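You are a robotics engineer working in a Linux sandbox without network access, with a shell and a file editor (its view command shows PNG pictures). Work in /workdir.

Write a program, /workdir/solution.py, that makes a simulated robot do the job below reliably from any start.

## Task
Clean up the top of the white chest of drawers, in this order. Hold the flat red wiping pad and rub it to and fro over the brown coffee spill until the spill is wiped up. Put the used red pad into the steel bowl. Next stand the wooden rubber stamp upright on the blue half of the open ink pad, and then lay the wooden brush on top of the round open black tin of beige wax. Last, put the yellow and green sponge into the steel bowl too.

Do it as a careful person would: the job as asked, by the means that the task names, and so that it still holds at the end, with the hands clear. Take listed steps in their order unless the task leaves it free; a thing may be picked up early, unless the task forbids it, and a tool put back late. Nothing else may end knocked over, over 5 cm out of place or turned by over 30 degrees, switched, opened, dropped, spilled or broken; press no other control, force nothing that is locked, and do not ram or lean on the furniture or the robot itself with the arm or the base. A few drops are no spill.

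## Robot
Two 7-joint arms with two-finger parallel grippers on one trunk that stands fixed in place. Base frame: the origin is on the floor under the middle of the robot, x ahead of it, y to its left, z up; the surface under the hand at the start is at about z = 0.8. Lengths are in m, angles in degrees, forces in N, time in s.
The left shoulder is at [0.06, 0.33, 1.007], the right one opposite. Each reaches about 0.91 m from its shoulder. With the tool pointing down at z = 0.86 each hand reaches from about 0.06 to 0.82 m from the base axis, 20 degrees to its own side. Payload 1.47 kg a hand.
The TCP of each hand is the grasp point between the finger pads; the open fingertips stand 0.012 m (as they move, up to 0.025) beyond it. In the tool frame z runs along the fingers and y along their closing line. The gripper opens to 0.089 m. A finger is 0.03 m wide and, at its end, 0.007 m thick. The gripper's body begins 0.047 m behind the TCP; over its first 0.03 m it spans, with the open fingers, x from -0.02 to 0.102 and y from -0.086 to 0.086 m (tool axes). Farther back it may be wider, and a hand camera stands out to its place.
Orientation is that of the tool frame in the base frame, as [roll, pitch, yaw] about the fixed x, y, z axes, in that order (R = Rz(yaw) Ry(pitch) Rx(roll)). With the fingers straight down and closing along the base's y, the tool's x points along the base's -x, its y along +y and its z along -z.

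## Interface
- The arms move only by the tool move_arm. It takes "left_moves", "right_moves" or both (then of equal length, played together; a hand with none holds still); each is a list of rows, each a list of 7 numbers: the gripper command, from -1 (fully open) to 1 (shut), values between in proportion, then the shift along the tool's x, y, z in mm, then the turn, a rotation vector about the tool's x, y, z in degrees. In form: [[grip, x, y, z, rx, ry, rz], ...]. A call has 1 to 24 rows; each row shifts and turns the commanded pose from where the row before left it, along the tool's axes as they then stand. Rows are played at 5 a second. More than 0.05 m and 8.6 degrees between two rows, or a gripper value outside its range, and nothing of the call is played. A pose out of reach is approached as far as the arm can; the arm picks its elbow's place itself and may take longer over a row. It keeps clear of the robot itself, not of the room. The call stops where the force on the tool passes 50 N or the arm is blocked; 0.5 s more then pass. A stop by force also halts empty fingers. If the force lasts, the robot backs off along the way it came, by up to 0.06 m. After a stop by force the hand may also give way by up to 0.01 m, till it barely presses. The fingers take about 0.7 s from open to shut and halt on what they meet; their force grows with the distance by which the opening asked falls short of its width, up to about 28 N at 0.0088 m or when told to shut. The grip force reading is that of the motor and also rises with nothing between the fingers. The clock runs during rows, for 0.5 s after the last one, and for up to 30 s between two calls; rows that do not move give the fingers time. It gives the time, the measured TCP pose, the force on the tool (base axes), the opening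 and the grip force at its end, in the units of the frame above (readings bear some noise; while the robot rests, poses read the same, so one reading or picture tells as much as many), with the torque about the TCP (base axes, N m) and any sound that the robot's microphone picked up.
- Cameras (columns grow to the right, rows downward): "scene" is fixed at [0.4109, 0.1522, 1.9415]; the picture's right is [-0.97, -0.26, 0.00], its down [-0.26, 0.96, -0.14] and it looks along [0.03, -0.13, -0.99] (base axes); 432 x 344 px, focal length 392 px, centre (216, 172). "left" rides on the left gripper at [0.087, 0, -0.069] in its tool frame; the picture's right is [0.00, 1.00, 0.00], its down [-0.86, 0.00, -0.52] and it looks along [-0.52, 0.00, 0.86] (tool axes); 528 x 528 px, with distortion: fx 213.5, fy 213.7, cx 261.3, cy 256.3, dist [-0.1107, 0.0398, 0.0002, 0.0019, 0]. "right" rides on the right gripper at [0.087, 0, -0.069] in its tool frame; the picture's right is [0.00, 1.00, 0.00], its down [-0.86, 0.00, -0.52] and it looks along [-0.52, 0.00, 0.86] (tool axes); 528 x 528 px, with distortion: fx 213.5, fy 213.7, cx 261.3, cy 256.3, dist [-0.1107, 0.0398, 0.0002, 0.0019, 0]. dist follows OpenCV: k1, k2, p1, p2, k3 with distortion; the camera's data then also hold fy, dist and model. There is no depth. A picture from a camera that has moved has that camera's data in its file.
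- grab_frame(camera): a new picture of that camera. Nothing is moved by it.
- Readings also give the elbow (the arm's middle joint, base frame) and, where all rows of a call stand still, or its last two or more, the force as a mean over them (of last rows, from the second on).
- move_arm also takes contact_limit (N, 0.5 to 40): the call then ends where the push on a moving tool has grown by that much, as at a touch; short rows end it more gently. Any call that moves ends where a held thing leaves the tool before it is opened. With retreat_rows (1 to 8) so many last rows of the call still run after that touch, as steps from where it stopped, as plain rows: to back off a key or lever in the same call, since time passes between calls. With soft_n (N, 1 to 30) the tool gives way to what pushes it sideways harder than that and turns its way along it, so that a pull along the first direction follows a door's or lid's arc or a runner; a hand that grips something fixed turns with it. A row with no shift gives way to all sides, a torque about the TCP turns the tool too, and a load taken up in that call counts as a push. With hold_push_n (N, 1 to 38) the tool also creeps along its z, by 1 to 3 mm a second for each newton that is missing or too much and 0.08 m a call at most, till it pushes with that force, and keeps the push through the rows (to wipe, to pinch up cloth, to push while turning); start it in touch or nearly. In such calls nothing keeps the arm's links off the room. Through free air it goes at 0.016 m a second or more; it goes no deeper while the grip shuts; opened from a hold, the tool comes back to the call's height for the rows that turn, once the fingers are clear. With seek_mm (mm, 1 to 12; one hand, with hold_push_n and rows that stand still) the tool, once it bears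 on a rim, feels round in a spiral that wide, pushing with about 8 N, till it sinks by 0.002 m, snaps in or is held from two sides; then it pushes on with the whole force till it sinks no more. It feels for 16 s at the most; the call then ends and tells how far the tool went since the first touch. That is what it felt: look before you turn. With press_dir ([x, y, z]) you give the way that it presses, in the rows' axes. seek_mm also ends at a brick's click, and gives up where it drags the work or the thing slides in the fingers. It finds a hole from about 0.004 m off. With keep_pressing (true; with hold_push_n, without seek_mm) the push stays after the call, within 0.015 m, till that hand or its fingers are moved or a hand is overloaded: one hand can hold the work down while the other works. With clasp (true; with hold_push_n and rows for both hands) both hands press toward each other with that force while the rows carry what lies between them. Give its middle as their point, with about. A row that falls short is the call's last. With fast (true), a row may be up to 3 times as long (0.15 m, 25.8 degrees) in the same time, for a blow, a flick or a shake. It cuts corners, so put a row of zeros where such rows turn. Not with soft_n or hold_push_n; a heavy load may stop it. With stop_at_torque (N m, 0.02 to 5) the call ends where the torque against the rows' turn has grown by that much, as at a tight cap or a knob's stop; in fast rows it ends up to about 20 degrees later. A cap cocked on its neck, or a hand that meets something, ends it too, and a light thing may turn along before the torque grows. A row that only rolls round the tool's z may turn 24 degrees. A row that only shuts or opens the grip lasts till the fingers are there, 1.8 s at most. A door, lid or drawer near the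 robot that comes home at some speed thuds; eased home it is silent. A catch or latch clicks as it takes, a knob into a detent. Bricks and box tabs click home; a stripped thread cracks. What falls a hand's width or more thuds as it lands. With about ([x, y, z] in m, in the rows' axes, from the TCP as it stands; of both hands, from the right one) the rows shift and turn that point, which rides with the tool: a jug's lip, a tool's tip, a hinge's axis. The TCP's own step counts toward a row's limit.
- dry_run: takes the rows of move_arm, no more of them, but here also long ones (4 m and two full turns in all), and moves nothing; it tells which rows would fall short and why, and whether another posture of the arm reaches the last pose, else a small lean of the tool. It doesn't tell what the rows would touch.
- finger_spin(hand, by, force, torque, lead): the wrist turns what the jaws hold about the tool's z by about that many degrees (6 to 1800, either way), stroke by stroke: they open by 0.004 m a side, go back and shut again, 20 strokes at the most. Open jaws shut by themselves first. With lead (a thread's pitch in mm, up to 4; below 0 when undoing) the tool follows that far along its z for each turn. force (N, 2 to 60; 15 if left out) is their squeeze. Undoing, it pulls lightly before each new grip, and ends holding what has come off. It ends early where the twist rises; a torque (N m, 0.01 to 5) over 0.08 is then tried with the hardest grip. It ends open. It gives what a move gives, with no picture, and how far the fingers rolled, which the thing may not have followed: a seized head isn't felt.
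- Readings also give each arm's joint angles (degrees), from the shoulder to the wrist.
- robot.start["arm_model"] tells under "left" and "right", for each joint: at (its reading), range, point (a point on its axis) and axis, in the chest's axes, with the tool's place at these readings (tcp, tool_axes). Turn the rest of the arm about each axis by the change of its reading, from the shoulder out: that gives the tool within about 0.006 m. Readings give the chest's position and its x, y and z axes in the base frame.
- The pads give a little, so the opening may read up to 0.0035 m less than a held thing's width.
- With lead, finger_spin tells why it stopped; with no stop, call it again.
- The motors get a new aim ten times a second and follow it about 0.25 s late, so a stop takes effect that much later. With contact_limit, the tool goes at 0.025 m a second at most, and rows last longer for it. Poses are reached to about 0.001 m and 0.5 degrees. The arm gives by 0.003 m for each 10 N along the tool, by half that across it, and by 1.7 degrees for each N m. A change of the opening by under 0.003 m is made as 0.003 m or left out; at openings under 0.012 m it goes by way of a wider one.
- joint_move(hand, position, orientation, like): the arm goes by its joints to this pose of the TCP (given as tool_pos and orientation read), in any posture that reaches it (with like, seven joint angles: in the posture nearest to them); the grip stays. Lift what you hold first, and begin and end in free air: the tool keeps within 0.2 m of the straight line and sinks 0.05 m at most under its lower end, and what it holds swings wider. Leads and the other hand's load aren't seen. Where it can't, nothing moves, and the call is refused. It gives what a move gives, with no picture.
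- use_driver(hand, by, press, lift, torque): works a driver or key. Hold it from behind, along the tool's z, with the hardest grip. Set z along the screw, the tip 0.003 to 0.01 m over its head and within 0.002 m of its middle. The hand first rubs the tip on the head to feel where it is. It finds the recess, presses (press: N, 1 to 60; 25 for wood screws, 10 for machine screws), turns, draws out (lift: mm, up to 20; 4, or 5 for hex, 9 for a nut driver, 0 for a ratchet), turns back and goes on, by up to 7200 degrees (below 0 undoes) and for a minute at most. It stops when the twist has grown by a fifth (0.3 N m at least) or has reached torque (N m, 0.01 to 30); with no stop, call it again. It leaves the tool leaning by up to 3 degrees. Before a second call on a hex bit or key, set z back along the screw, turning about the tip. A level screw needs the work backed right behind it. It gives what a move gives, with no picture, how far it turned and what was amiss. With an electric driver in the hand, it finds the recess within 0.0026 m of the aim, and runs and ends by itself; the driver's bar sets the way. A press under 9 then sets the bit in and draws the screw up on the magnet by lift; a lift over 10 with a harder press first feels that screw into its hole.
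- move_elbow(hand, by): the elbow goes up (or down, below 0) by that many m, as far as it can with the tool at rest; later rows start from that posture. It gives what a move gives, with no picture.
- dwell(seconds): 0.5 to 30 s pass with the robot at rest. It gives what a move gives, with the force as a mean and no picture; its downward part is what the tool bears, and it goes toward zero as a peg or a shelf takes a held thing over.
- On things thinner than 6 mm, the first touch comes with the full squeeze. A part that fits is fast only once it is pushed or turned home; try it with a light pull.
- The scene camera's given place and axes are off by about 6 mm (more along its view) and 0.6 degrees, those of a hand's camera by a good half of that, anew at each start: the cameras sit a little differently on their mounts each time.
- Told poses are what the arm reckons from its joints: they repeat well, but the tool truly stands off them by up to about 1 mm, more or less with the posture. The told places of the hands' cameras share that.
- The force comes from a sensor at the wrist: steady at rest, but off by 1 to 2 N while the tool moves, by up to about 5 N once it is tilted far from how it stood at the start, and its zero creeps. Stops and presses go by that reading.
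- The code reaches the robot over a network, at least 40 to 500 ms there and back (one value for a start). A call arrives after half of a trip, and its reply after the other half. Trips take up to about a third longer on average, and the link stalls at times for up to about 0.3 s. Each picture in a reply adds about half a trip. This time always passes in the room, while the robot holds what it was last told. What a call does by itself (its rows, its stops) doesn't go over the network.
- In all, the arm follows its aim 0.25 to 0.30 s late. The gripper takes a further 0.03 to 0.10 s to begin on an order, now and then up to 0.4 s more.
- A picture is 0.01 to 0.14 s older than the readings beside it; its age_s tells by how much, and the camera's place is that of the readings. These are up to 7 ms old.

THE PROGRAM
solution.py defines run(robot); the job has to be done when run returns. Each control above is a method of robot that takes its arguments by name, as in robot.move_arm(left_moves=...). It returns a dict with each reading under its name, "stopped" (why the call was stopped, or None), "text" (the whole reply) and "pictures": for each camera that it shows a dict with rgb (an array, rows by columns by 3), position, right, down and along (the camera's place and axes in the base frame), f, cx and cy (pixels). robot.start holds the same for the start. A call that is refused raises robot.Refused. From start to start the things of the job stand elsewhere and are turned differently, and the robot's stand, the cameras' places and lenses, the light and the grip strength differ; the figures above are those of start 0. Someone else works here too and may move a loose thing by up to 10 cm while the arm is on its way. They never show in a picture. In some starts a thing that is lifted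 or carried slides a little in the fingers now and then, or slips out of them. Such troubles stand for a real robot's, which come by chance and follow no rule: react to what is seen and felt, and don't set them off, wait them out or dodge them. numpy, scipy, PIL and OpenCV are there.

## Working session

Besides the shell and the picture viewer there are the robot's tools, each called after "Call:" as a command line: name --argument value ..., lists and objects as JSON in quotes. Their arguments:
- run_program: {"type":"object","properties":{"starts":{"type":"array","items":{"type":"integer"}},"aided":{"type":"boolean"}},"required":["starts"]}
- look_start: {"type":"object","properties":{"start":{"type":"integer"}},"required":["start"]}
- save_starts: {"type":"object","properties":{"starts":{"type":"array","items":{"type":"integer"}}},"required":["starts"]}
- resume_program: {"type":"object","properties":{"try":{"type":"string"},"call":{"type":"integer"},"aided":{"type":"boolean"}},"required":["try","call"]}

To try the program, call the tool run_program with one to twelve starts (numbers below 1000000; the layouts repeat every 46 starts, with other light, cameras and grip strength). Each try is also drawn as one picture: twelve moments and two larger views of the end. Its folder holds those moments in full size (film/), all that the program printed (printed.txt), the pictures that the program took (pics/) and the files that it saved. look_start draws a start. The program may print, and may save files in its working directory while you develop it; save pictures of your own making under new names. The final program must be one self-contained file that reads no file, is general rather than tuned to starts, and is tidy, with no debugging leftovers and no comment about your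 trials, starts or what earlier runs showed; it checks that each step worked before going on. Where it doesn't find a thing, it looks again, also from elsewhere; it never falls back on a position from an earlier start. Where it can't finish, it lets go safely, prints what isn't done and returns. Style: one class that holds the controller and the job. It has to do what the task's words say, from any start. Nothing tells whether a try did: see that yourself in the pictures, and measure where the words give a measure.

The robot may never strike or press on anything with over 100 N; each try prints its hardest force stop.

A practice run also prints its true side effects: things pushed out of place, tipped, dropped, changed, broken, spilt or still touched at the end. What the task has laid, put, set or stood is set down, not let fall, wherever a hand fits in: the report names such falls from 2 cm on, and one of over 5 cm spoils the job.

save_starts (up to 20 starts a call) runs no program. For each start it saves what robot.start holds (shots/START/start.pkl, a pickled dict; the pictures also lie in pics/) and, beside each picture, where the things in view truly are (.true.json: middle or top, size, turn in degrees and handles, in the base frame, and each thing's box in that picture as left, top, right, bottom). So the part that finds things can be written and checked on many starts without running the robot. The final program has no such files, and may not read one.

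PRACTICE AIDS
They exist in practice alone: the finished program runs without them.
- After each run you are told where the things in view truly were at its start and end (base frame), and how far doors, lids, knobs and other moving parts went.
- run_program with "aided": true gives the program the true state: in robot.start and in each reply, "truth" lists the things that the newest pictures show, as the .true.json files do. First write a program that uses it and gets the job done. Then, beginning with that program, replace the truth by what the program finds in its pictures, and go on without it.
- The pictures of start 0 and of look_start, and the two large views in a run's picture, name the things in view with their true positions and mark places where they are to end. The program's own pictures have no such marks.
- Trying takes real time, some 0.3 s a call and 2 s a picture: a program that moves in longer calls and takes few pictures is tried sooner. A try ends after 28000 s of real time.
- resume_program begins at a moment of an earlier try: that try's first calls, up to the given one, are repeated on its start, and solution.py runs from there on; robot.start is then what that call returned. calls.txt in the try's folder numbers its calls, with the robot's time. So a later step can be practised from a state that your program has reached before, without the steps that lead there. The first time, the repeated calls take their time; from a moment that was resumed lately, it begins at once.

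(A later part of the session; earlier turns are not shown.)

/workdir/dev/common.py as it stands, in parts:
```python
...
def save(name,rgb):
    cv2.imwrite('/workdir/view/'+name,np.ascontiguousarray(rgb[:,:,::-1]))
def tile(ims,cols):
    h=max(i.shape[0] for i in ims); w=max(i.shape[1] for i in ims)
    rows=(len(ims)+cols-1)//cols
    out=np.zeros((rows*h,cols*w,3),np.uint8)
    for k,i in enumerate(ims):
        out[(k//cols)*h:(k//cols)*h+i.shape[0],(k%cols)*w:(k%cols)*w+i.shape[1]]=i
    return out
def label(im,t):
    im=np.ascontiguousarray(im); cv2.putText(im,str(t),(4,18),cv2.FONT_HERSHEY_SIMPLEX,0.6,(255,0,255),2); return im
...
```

View /workdir/view/topl0.png

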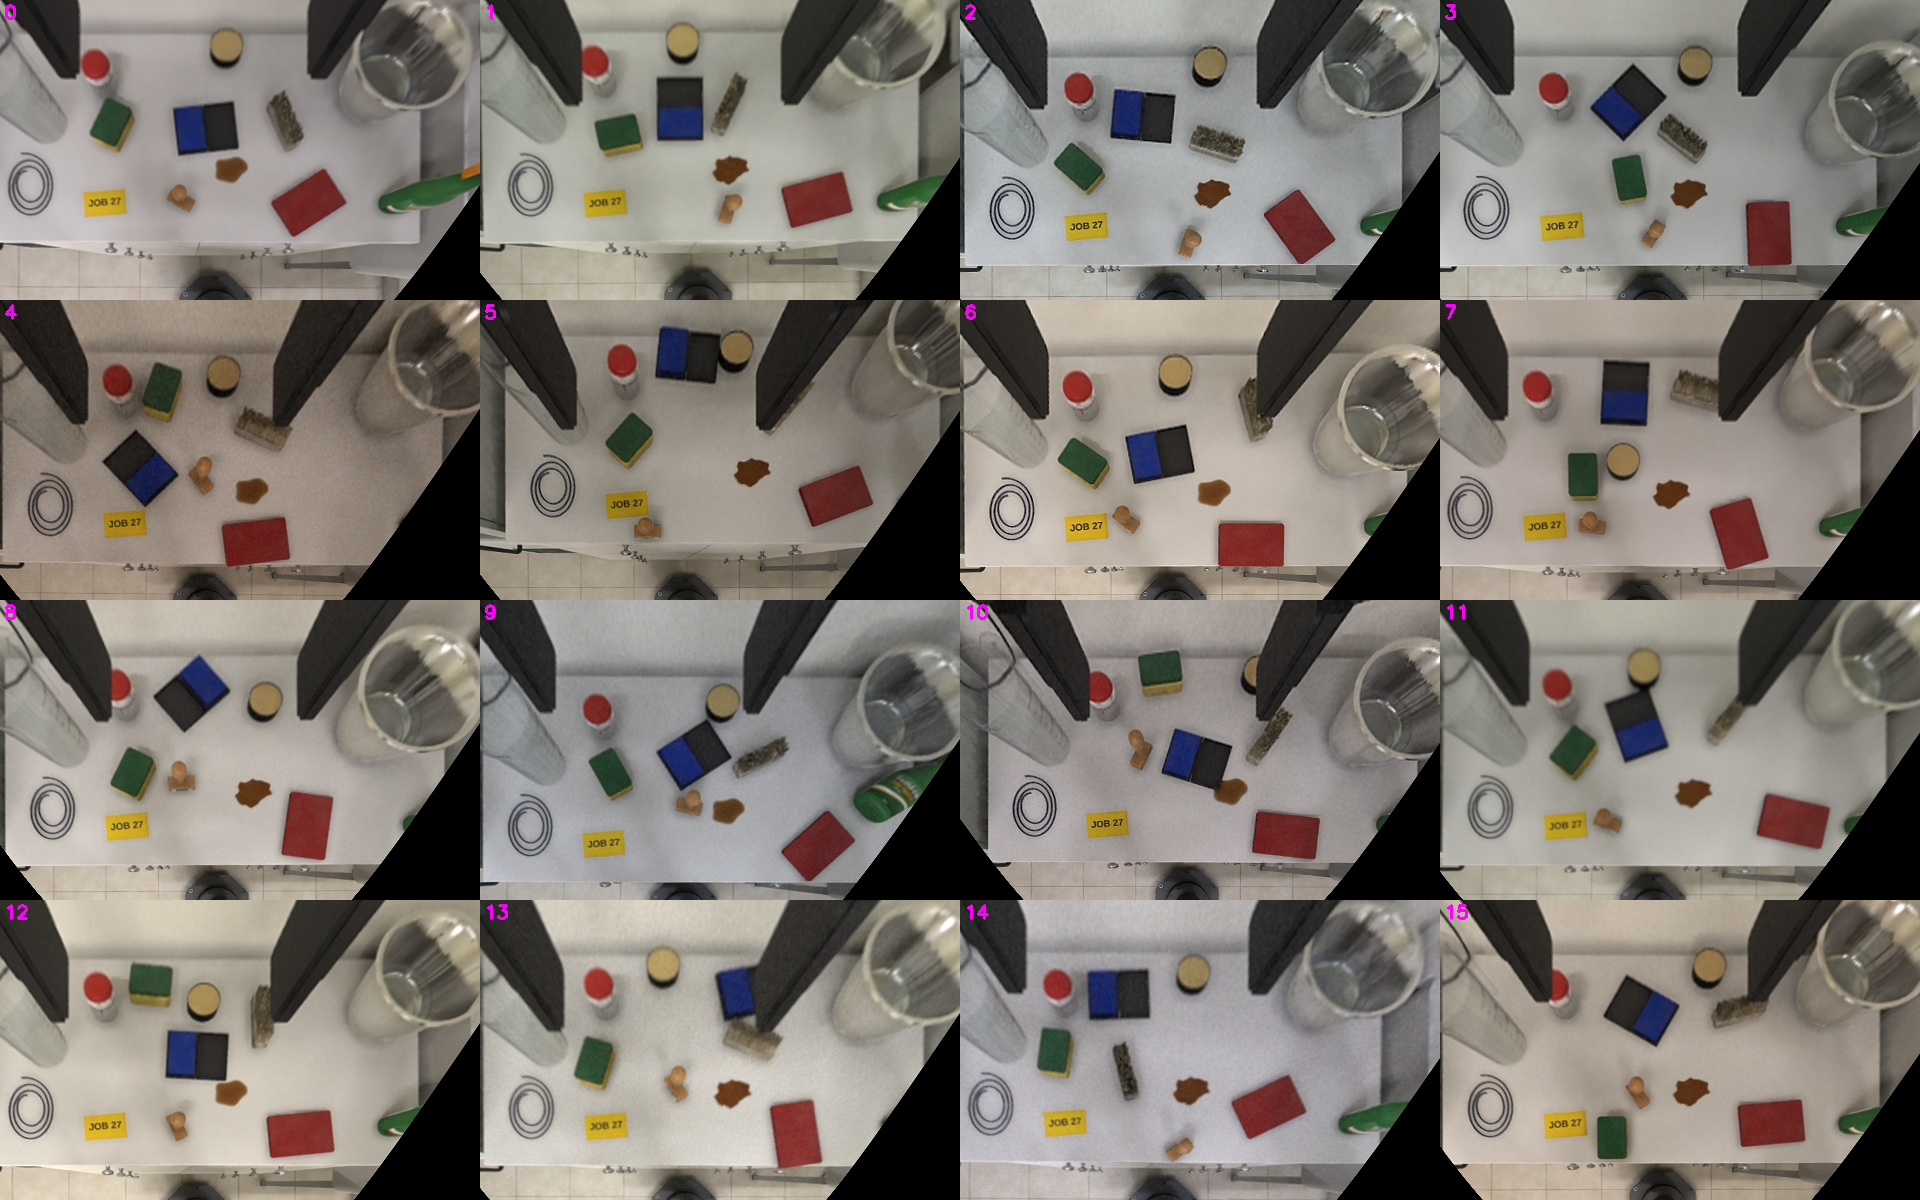

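View /workdir/view/topl16.png

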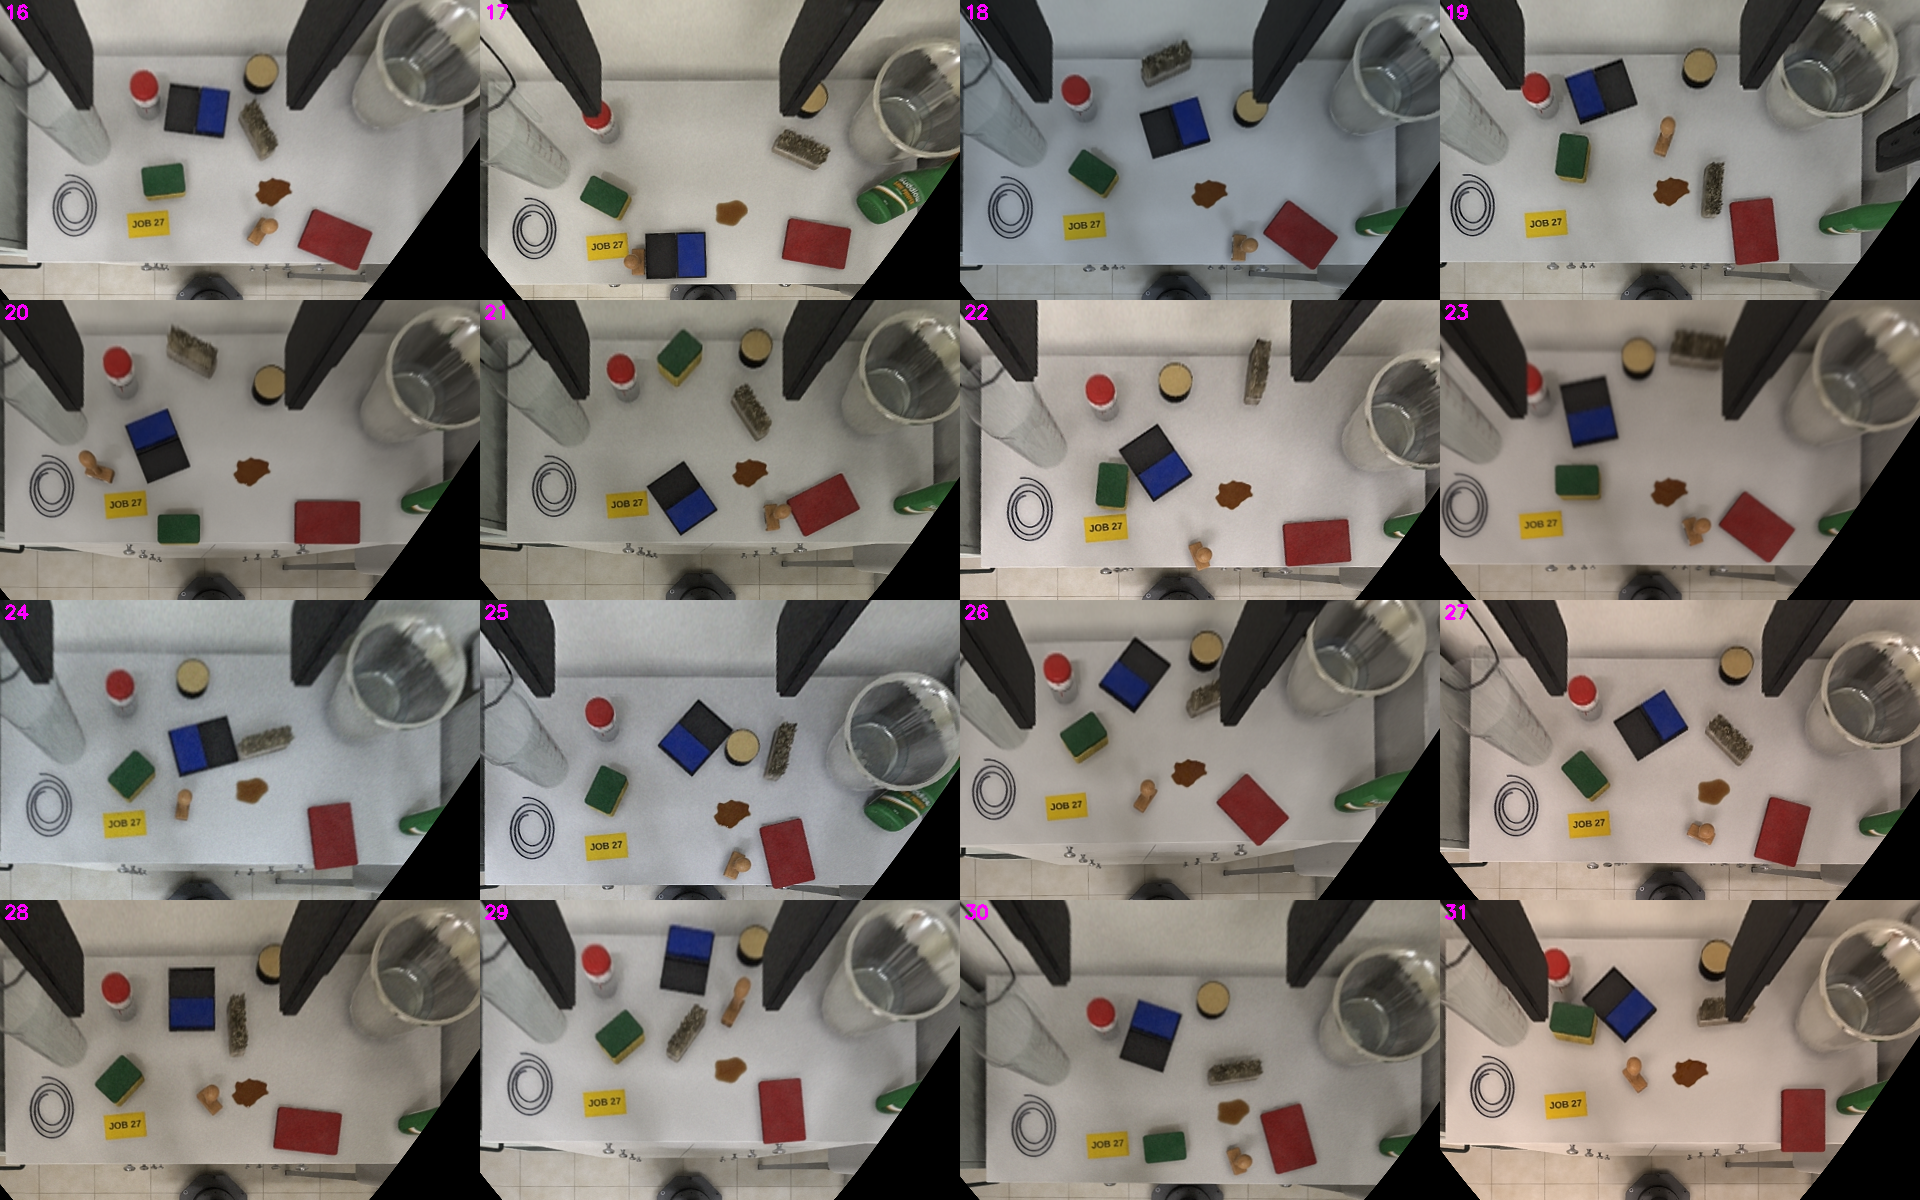

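View /workdir/view/topl32.png

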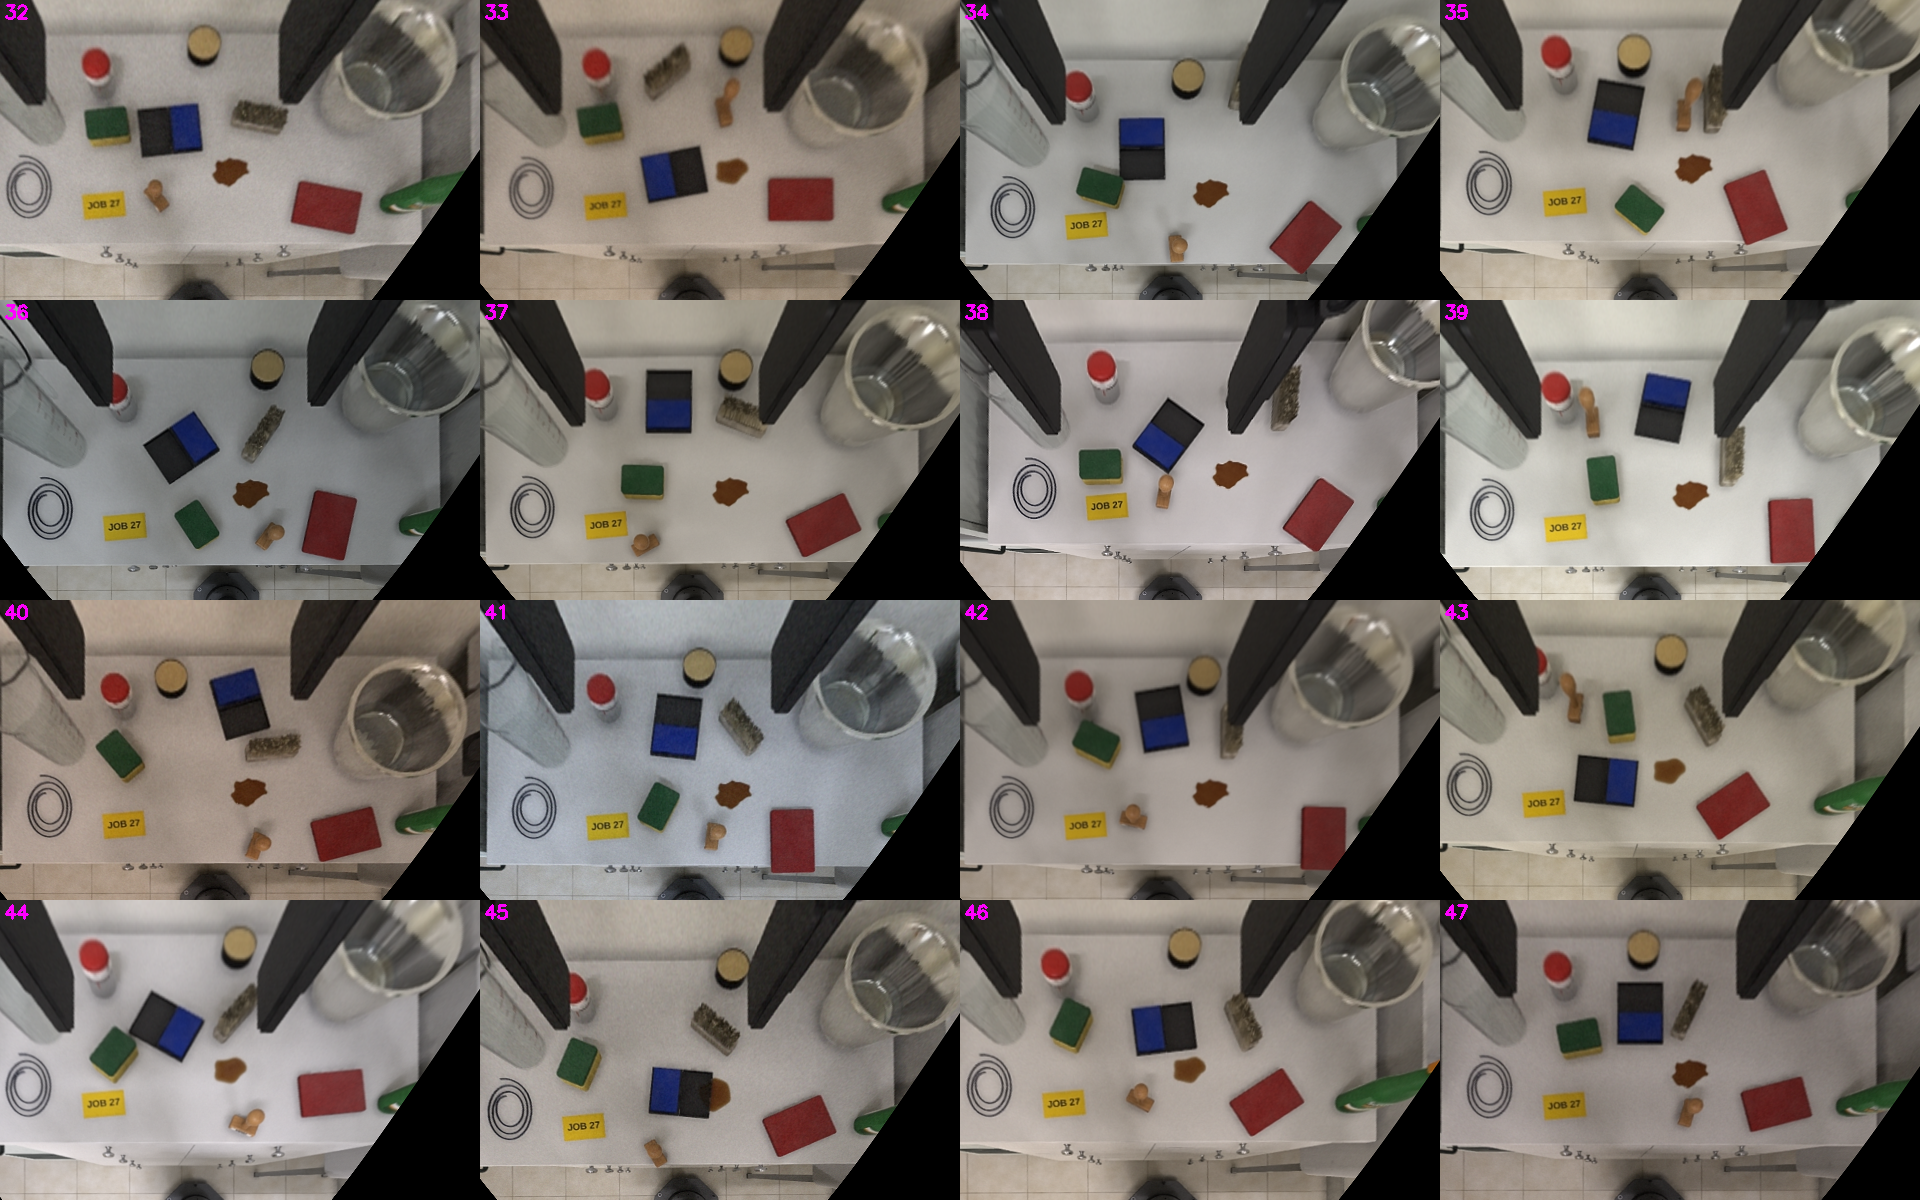

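```bash
cd /workdir/dev; cat > xlib.py <<'E'
import numpy as np, cv2, pickle, math
from scipy.spatial.transform import Rotation as Rot
np.set_printoptions(precision=4,suppress=True,linewidth=200)
def down(yaw):
    "fingers down; yaw 0 = start orientation"
    return Rot.from_euler('z',yaw,degrees=True).as_matrix()@np.diag([-1.,1,-1])
def rot(axis,deg):
    a=np.array(axis,float); return Rot.from_rotvec(a/np.linalg.norm(a)*math.radians(deg)).as_matrix()
class X:
    def __init__(s,robot):
        s.r=robot; s.last=robot.start; s.grip={'left':-1.,'right':-1.}; s.n=0
        s.truth={}; s.upd(robot.start)
    def upd(s,r):
        if 'left_tool_pos' in r: s.last=r
        tr=r.get('truth')
        if tr:
            if isinstance(tr,dict): tr=tr.get('things',[])
            for t in tr: s.truth[t['name']]=t
        return r
    def pose(s,h):
        return np.array(s.last[h+'_tool_pos']),Rot.from_euler('xyz',s.last[h+'_orientation'],degrees=True).as_matrix()
    def rows(s,h,way,step=0.045,astep=8.0,grip=None):
        p,R=s.pose(h); rows=[]
        g=s.grip[h] if grip is None else grip
        for q,Q in way:
            q=np.array(q,float) if q is not None else p; Q=R if Q is None else Q
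            rv=Rot.from_matrix(R.T@Q).as_rotvec()
            n=max(1,math.ceil(np.linalg.norm(q-p)/step),math.ceil(np.degrees(np.linalg.norm(rv))/astep))
            d=(q-p)/n
            for i in range(n):
                rows.append([g,*(R.T@d*1000).tolist(),*np.degrees(rv/n).tolist()])
                R=R@Rot.from_rotvec(rv/n).as_matrix()
            p=q
        s.grip[h]=g
        return rows
    def play(s,h,rows,**kw):
        for i in range(0,len(rows),24):
            r=s.upd(s.r.move_arm(**{h+'_moves':rows[i:i+24]},**kw))
            if r['stopped']: break
        s.show(h,r)
        return r
    def go(s,h,p=None,R=None,step=0.045,astep=8.0,grip=None,**kw):
        return s.play(h,s.rows(h,[(p,R)],step,astep,grip),**kw)
    def show(s,h,r):
        print(f"t={r['t']:.1f}",h,r[h+'_tool_pos'],r[h+'_orientation'],'F',r[h+'_ft_force'],'T',r[h+'_wrist_torque'],'gap',r[h+'_finger_gap'],'gf',r[h+'_grasp_force'],'q',r[h+'_joint angles'],'stop',r['stopped'],list(r.get('pictures',{})))
    def gripto(s,h,g,n=1,**kw):
        s.grip[h]=g
        return s.play(h,[[g,0,0,0,0,0,0]]*n,**kw)
    def pic(s,c):
        r=s.upd(s.r.grab_frame(camera=c)); return r['pictures'][c]
    def th(s,n):
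        t=s.truth[n]; print('   ',n,{k:v for k,v in t.items() if k in('centre','yaw','tilt','foot_top_z','top_z')}); return t
E
cat > e1.py <<'E'
def run(robot):
    x=X(robot)
    print([k for k in robot.start], type(robot.start.get('truth')))
    print([m for m in dir(robot) if not m.startswith('_')])
    T=dict(x.truth)
    r=x.go('left',[0.36,0.30,1.15],down(0))
    print(r['text'])
    pad=np.array(T['scouring pad']['centre'])
    x.go('right',[pad[0],pad[1],1.0],down(0))
    r=robot.grab_frame(camera='right'); print(r.keys(), r['text'])
    b=T['pale wax brush']['centre']
    x.go('right',[b[0]-0.03,b[1],0.90],down(0)); x.pic('right')
    x.go('right',[0.47,0.0,0.90],down(0)); x.pic('right')
    x.go('right',[pad[0],pad[1],0.90],down(0))
    b=T['rubber stamp']['centre']
    x.go('left',[b[0]-0.03,b[1],0.93],down(0)); x.pic('left')
    b=T['open tin of shoe wax']['centre']
    x.go('left',[b[0]-0.05,b[1],0.90],down(0)); x.pic('left')
    b=T['sponge']['centre']
    x.go('left',[b[0]-0.03,b[1]-0.05,0.92],down(0)); x.pic('left')
    x.go('left',[0.36,0.30,1.15],down(0))
    yaw=T['scouring pad']['yaw']; yaw=(yaw+90)%180-90
    x.go('right',[pad[0],pad[1],0.86],down(yaw),grip=-0.3)
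    r=x.go('right',[pad[0],pad[1],0.80],step=0.005,contact_limit=5); print(r['text'])
    x.pic('right')
    r=x.gripto('right',-0.3,3,hold_push_n=10); print(r['text'])
    r=x.gripto('right',1,5,hold_push_n=10); print(r['text'])
    x.pic('right'); x.th('scouring pad')
    x.go('right',[pad[0],pad[1],0.88])
    x.pic('right'); x.th('scouring pad')
    x.go('right',[pad[0],pad[1],0.84],grip=0.0)
    r=x.go('right',[pad[0],pad[1],0.80],step=0.005,contact_limit=5)
    r=x.gripto('right',0,3,hold_push_n=6); print(r['text'])
    p,R=x.pose('right')
    r=x.go('right',p+[0.03,0.04,0],step=0.01,hold_push_n=6); print(r['text'])
    x.pic('right'); x.th('scouring pad')
    p,R=x.pose('right')
    x.go('right',p+[0,0,0.1])
E
cat xlib.py e1.py > ../solution.py
```

```text
(no output)
```

Call:
run_program --starts '[0]' --aided true

```text
start 0: the program ran to its end; ended at 41 s after 29 calls; force stops 0; side effects: scouring pad was laid on the spill, not wiped over it; picture: runs/004_start0/film.png
truly, at the start (base frame, m): scouring pad middle [0.431, -0.134, 0.805], turned 123.0 degrees; steel bowl middle [0.693, -0.281, 0.848], turned 95.0 degrees; rubber stamp middle [0.434, 0.168, 0.839], turned 62.0 degrees; ink pad middle [0.603, 0.147, 0.807], turned -173.0 degrees; pale wax brush middle [0.613, -0.071, 0.818], turned 113.0 degrees; open tin of shoe wax middle [0.789, 0.064, 0.809], turned 11.0 degrees; sponge middle [0.604, 0.326, 0.816]; proofer spray trigger middle [0.43, -0.301, 0.98], turned to -0.0 degrees (shut 0.0, open 20.0); proofer spray middle [0.43, -0.332, 0.912], turned -90.0 degrees
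truly, at the end (base frame, m): scouring pad middle [0.473, -0.088, 0.804]; steel bowl middle [0.693, -0.281, 0.848], turned 95.0 degrees; rubber stamp middle [0.434, 0.168, 0.839], turned 62.0 degrees; ink pad middle [0.603, 0.147, 0.807], turned -173.0 degrees; pale wax brush middle [0.613, -0.071, 0.818], turned 113.0 degrees; open tin of shoe wax middle [0.789, 0.064, 0.809], turned 11.0 degrees; sponge middle [0.604, 0.326, 0.816], turned -25.0 degrees; proofer spray middle [0.43, -0.332, 0.912], turned -90.0 degrees; top right supply chest drawer middle [0.521, -0.137, 0.68], slid to 0.0 (shut 0.0, open 0.393); ink pad lid middle [0.611, 0.074, 0.802], turned to 180.0 degrees (shut 0.0, open 180.0); job card middle [0.43, 0.35, 0.801], turned -85.0 degrees; navy shoelace middle [0.473, 0.527, 0.802]; measuring jug middle [0.635, 0.49, 0.872], turned 0.0 degrees
truly, parts that move: proofer spray trigger turns from 0 (shut) to 20 (open) degrees: -0 at the start, -0 to -0 on the way, -0 at the end; top right supply chest drawer slides from 0 (shut) to 393 (open) mm: 0 at the start, 0 to 0 on the way, 0 at the end; ink pad lid turns from 0 (shut) to 180 (open) degrees: 180 at the start, 180 to 180 on the way, 180 at the end; second right supply chest drawer slides from 0 (shut) to 393 (open) mm: 0 at the start, 0 to 0 on the way, 0 at the end; dial turns from 0 (shut) to 355 (open) degrees: 0 at the start, 0 to 0 on the way, 0 at the end; top left supply chest drawer slides from 0 (shut) to 393 (open) mm: 0 at the start, 0 to 0 on the way, 0 at the end
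-0.04, 0.04, 0.01] gap 0.0444 gf 0.0 q [46.6, 3.7, -18.7, 137.9, 2.1, 38.6, -96.8] stop stopped in row 5 (right hand): the force on the tool changed by as much as was asked; the commanded pose now lies on the row's line, as far along as the tool got []
t=38.0 right [0.4317, -0.1331, 0.8292] [179.9, -0.1, 123.0] F [-0.8, -0.8, 5.9] T [-0.01, 0.02, 0.01] gap 0.0444 gf 0.4 q [46.6, 3.8, -18.7, 138.0, 2.2, 38.4, -96.8] stop None []
t: 38.0
left_tool_pos: [0.3594, 0.3015, 1.15]
left_orientation: [-179.8, 0.1, 180.0]
left_ft_force: [-0.4, -0.1, -0.1]
left_mean force: [-0.44, -0.12, 0.01]
left_wrist_torque: [0.02, -0.05, 0.0]
left_finger_gap: 0.0887
left_grasp_force: 0.1
left_joint angles: [14.3, -31.8, -5.8, 115.6, -2.9, 95.9, -170.9]
left_elbow: [-0.045, 0.3619, 1.284]
right_tool_pos: [0.4317, -0.1331, 0.8292]
right_orientation: [179.9, -0.1, 123.0]
right_ft_force: [-0.8, -0.8, 5.9]
right_mean force: [-0.6, -0.61, 4.88]
right_wrist_torque: [-0.01, 0.02, 0.01]
right_finger_gap: 0.0444
right_grasp_force: 0.4
right_joint angles: [46.6, 3.8, -18.7, 138.0, 2.2, 38.4, -96.8]
right_elbow: [0.1201, -0.2909, 1.296]
right joints allow a turn about the tool's z of: [270.0, -80.0]
chest position: [-0.0, 0.0001, 1.007]
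chest axes: [[1.0, 0.0, 0.0001], [0.0, 1.0, 0.0], [-0.0001, 0.0, 1.0]]
t=39.8 right [0.4615, -0.0946, 0.8291] [-179.9, -0.1, 123.0] F [-1.9, -2.1, 5.8] T [-0.08, 0.07, 0.01] gap 0.0452 gf 1.7 q [46.8, 11.5, -16.6, 128.1, 5.1, 41.0, -96.4] stop None []
t: 39.8
left_tool_pos: [0.3594, 0.3015, 1.15]
left_orientation: [-179.8, 0.1, 180.0]
left_ft_force: [-0.5, 0.0, 0.0]
left_wrist_torque: [0.0, -0.07, 0.0]
left_finger_gap: 0.0887
left_grasp_force: 0.1
left_joint angles: [14.3, -31.8, -5.9, 115.6, -2.9, 95.9, -170.9]
left_elbow: [-0.045, 0.3619, 1.284]
right_tool_pos: [0.4615, -0.0946, 0.8291]
right_orientation: [-179.9, -0.1, 123.0]
right_ft_force: [-1.9, -2.1, 5.8]
right_wrist_torque: [-0.08, 0.07, 0.01]
right_finger_gap: 0.0452
right_grasp_force: 1.7
right_joint angles: [46.8, 11.5, -16.6, 128.1, 5.1, 41.0, -96.4]
right_elbow: [0.1451, -0.262, 1.2839]
right joints allow a turn about the tool's z of: [310.0, -80.0]
chest position: [-0.0, 0.0001, 1.007]
chest axes: [[1.0, 0.0, 0.0001], [0.0, 1.0, 0.0], [-0.0001, 0.0, 1.0]]
    scouring pad {'centre': [0.471, -0.089, 0.805], 'top_z': 0.809}
t=41.3 right [0.4603, -0.0941, 0.9262] [-179.9, -0.1, 123.0] F [0.1, 0.0, -0.4] T [0.0, 0.01, 0.0] gap 0.0444 gf 0.0 q [46.6, 1.7, -16.2, 122.0, 0.7, 56.4, -93.1] stop None []
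```

```bash
cd /workdir/runs/004_start0; ls . pics film; grep -E '^t=|^    |^\[|dict_keys' printed.txt | cut -c1-330; cat calls.txt | cut -c1-200 | head -40
```

```text
.:
calls.txt
film
film.png
pics
printed.txt
solution.py

film:
00_0s.png
01_6s.png
02_6s.png
03_11s.png
04_17s.png
05_17s.png
06_22s.png
07_22s.png
08_33s.png
09_38s.png
10_38s.png
11_41s.png

pics:
000_left.json
000_left.png
000_right.json
000_right.png
000_scene.json
000_scene.png
003_right.json
003_right.png
006_right.json
006_right.png
008_right.json
008_right.png
012_left.json
012_left.png
014_left.json
014_left.png
017_left.json
017_left.png
022_right.json
022_right.png
026_right.json
026_right.png
028_right.json
028_right.png
034_right.json
034_right.png
['stopped', 'text', 't', 'left_tool_pos', 'left_orientation', 'left_ft_force', 'left_wrist_torque', 'left_finger_gap', 'left_grasp_force', 'left_joint angles', 'left_elbow', 'right_tool_pos', 'right_orientation', 'right_ft_force', 'right_wrist_torque', 'right_finger_gap', 'right_grasp_force', 'right_joint angles', 'right_elbow',
['Refused', 'start']
t=2.2 left [0.3599, 0.3003, 1.1498] [-180.0, 0.0, -180.0] F [-0.2, -0.1, -0.2] T [0.03, -0.03, 0.0] gap 0.0887 gf 0.0 q [50.9, -37.8, -27.3, 114.7, -16.6, 99.4, -154.1] stop None []
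t=3.6 right [0.4306, -0.1344, 1.0006] [179.9, -0.1, -180.0] F [0.1, -0.1, 0.5] T [0.01, -0.01, 0.01] gap 0.0887 gf 0.0 q [51.7, -11.7, -22.2, 122.8, -4.6, 68.1, -148.2] stop None []
dict_keys(['stopped', 'text', 'taken', 'truth', 'pictures']) taken
t=5.7 right [0.584, -0.0712, 0.8992] [-180.0, -0.1, -180.0] F [-0.1, 0.0, -0.3] T [0.0, -0.01, 0.01] gap 0.0887 gf 0.0 q [45.9, 27.3, -23.8, 94.2, 12.2, 61.2, -161.4] stop None []
t=7.2 right [0.4693, -0.0004, 0.9001] [180.0, 0.2, 179.9] F [0.0, -0.3, 0.0] T [0.04, 0.0, 0.01] gap 0.0887 gf 0.2 q [57.3, 15.1, -19.9, 110.3, 6.1, 55.4, -145.3] stop None []
t=8.9 right [0.4311, -0.1332, 0.8999] [179.8, 0.1, -180.0] F [-0.1, 0.2, 0.1] T [-0.03, -0.02, 0.0] gap 0.0887 gf 0.0 q [51.5, -5.0, -23.3, 133.8, -2.4, 50.6, -150.3] stop None []
t=10.8 left [0.4041, 0.1683, 0.9297] [179.8, -0.2, 180.0] F [-0.1, -0.1, -0.1] T [0.03, -0.02, 0.0] gap 0.0887 gf 0.0 q [57.6, -16.9, -30.7, 138.2, -10.2, 57.1, -146.4] stop None []
t=13.5 left [0.7197, 0.0706, 0.9029] [-180.0, 0.0, -180.0] F [0.1, 0.2, -0.3] T [-0.02, 0.02, -0.01] gap 0.0887 gf 0.0 q [26.6, 67.8, -25.4, 23.5, 23.3, 90.7, -163.2] stop None []
t=16.6 left [0.5745, 0.275, 0.918] [-180.0, 0.0, -180.0] F [-0.2, -0.2, -0.1] T [0.03, -0.02, 0.0] gap 0.0887 gf 0.0 q [13.7, 11.8, -8.1, 110.8, 1.9, 57.6, -175.3] stop None []
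t=19.9 left [0.3595, 0.3016, 1.1501] [-179.8, 0.1, 180.0] F [0.2, -0.1, 0.2] T [0.02, 0.04, 0.0] gap 0.0887 gf 0.1 q [14.3, -31.8, -5.9, 115.6, -2.9, 95.9, -170.9] stop None []
t=22.2 right [0.4314, -0.1343, 0.8603] [-180.0, 0.0, 122.7] F [-0.1, -0.4, 0.0] T [0.05, -0.01, 0.0] gap 0.058 gf 0.0 q [48.5, -0.3, -20.7, 136.4, -0.2, 43.9, -94.7] stop None []
t=24.8 right [0.432, -0.1335, 0.828] [-180.0, 0.0, 122.8] F [-0.5, -0.4, 3.1] T [-0.02, 0.06, 0.01] gap 0.058 gf 0.3 q [47.9, 4.0, -20.0, 138.0, 2.2, 38.3, -96.6] stop stopped in row 9 (right hand): the force on the tool changed by as much as was asked; the commanded pose now lies on the row's line, as far along as the tool got 
t=26.3 right [0.4329, -0.1332, 0.8266] [179.8, 0.0, 122.8] F [-1.4, -0.2, 9.4] T [-0.05, 0.08, 0.01] gap 0.0589 gf 2.8 q [47.8, 4.3, -20.0, 138.0, 2.5, 37.7, -96.9] stop None []
t=32.8 right [0.4321, -0.1335, 0.8288] [180.0, -0.1, 122.9] F [-2.1, -2.1, 10.7] T [-0.02, 0.05, 0.01] gap 0.0 gf 7.2 q [47.6, 4.0, -19.7, 137.9, 2.4, 38.4, -96.9] stop None []
    scouring pad {'centre': [0.444, -0.126, 0.806], 'top_z': 0.815}
t=34.0 right [0.4296, -0.1345, 0.8751] [-180.0, -0.1, 123.0] F [0.1, 0.1, -0.3] T [-0.01, 0.01, 0.0] gap 0.0 gf 22.2 q [47.2, -2.4, -19.3, 135.8, -0.9, 46.5, -94.5] stop stopped in row 2 (right hand): the held thing left the tool; the commanded pose is now the measured one []
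    scouring pad {'centre': [0.444, -0.126, 0.804], 'top_z': 0.808}
t=35.1 right [0.4306, -0.1341, 0.84] [-179.8, -0.1, 123.0] F [-0.1, -0.2, -0.5] T [0.04, -0.01, 0.01] gap 0.0444 gf 0.1 q [46.9, 2.2, -19.1, 137.6, 1.3, 40.5, -96.2] stop None []
t=36.7 right [0.4316, -0.1337, 0.83] [-180.0, -0.1, 123.0] F [-0.5, -0.3, 3.3] T [-0.04, 0.04, 0.01] gap 0.0444 gf 0.0 q [46.6, 3.7, -18.7, 137.9, 2.1, 38.6, -96.8] stop stopped in row 5 (right hand): the force on the tool changed by as much as was asked; the commanded pose now lies on the row's line, as far along as the tool go
t=38.0 right [0.4317, -0.1331, 0.8292] [179.9, -0.1, 123.0] F [-0.8, -0.8, 5.9] T [-0.01, 0.02, 0.01] gap 0.0444 gf 0.4 q [46.6, 3.8, -18.7, 138.0, 2.2, 38.4, -96.8] stop None []
t=39.8 right [0.4615, -0.0946, 0.8291] [-179.9, -0.1, 123.0] F [-1.9, -2.1, 5.8] T [-0.08, 0.07, 0.01] gap 0.0452 gf 1.7 q [46.8, 11.5, -16.6, 128.1, 5.1, 41.0, -96.4] stop None []
    scouring pad {'centre': [0.471, -0.089, 0.805], 'top_z': 0.809}
t=41.3 right [0.4603, -0.0941, 0.9262] [-179.9, -0.1, 123.0] F [0.1, 0.0, -0.4] T [0.0, 0.01, 0.0] gap 0.0444 gf 0.0 q [46.6, 1.7, -16.2, 122.0, 0.7, 56.4, -93.1] stop None []
1 2.2 s move_arm
2 3.6 s move_arm
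3 3.8 s grab_frame
4 5.7 s move_arm
5 5.9 s grab_frame
6 7.2 s move_arm
7 7.4 s grab_frame
8 8.9 s move_arm
9 10.8 s move_arm
10 11.0 s grab_frame
11 13.5 s move_arm
12 13.6 s grab_frame
13 16.6 s move_arm
14 16.8 s grab_frame
15 19.9 s move_arm
16 22.2 s move_arm
17 24.8 s move_arm
18 24.9 s grab_frame
19 26.3 s move_arm
20 32.8 s move_arm
21 32.9 s grab_frame
22 34.0 s move_arm
23 34.1 s grab_frame
24 35.1 s move_arm
25 36.7 s move_arm
26 38.0 s move_arm
27 39.8 s move_arm
28 40.0 s grab_frame
29 41.3 s move_arm
```

View /workdir/runs/004_start0/film.png

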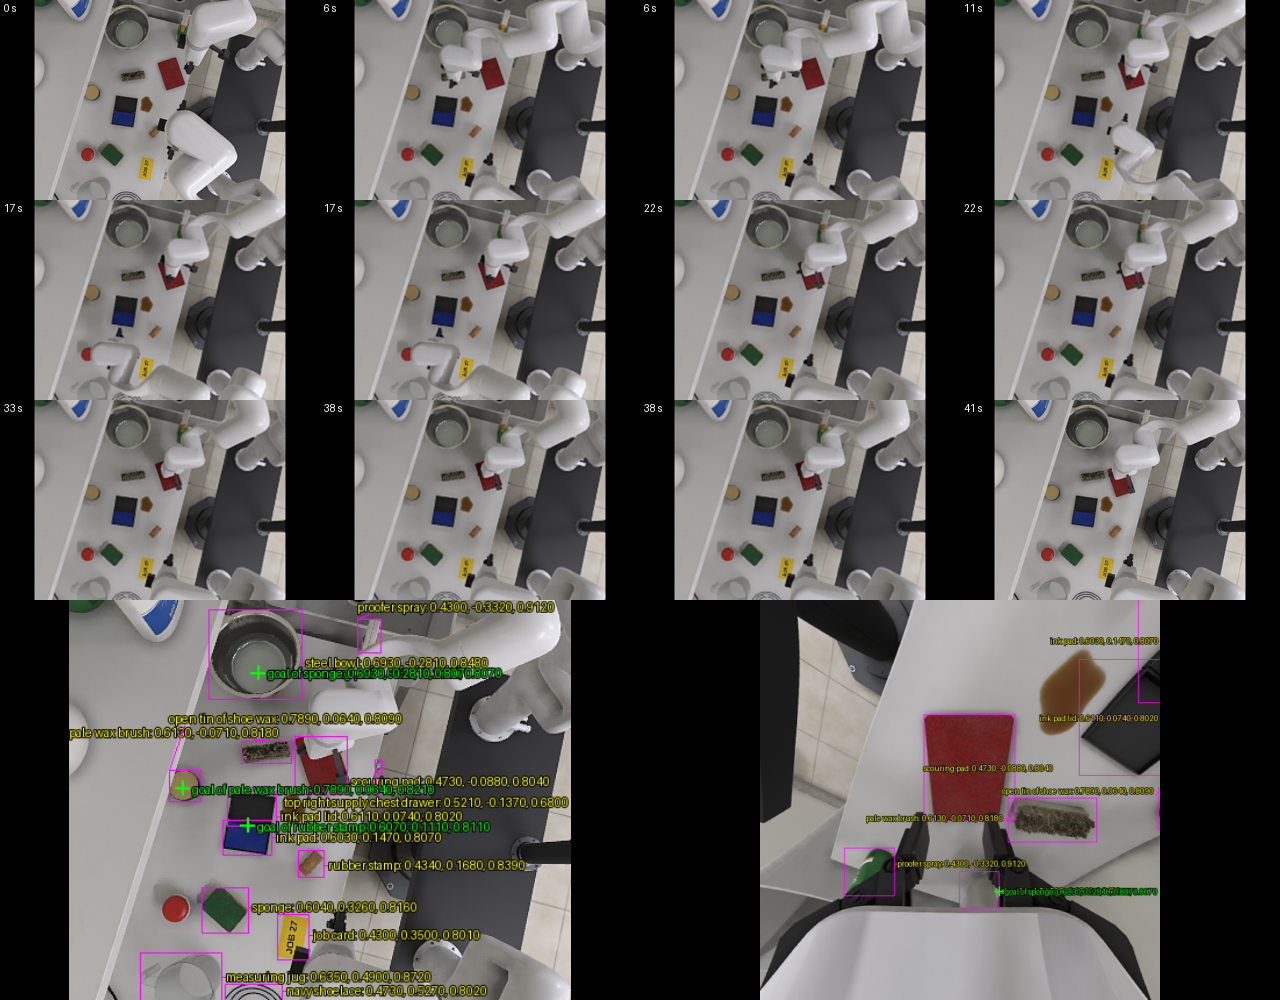

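```bash
cd /workdir/dev; cat > mont.py <<'E'
import sys,glob,os
from common import *
run=sys.argv[1]; cols=int(sys.argv[2]); sc=float(sys.argv[3])
fs=[f for p in sys.argv[4:] for f in sorted(glob.glob(f'/workdir/runs/{run}/pics/{p}*.png'))] if len(sys.argv)>4 else sorted(glob.glob(f'/workdir/runs/{run}/pics/*.png'))[3:]
ims=[label(cv2.resize(cv2.imread(f)[:,:,::-1],None,fx=sc,fy=sc,interpolation=cv2.INTER_AREA if sc<1 else cv2.INTER_CUBIC),os.path.basename(f)[:-4]) for f in fs]
save('m.png',tile(ims,cols))
E
python3 mont.py 004_start0 4 0.95
```

```text
(no output)
```

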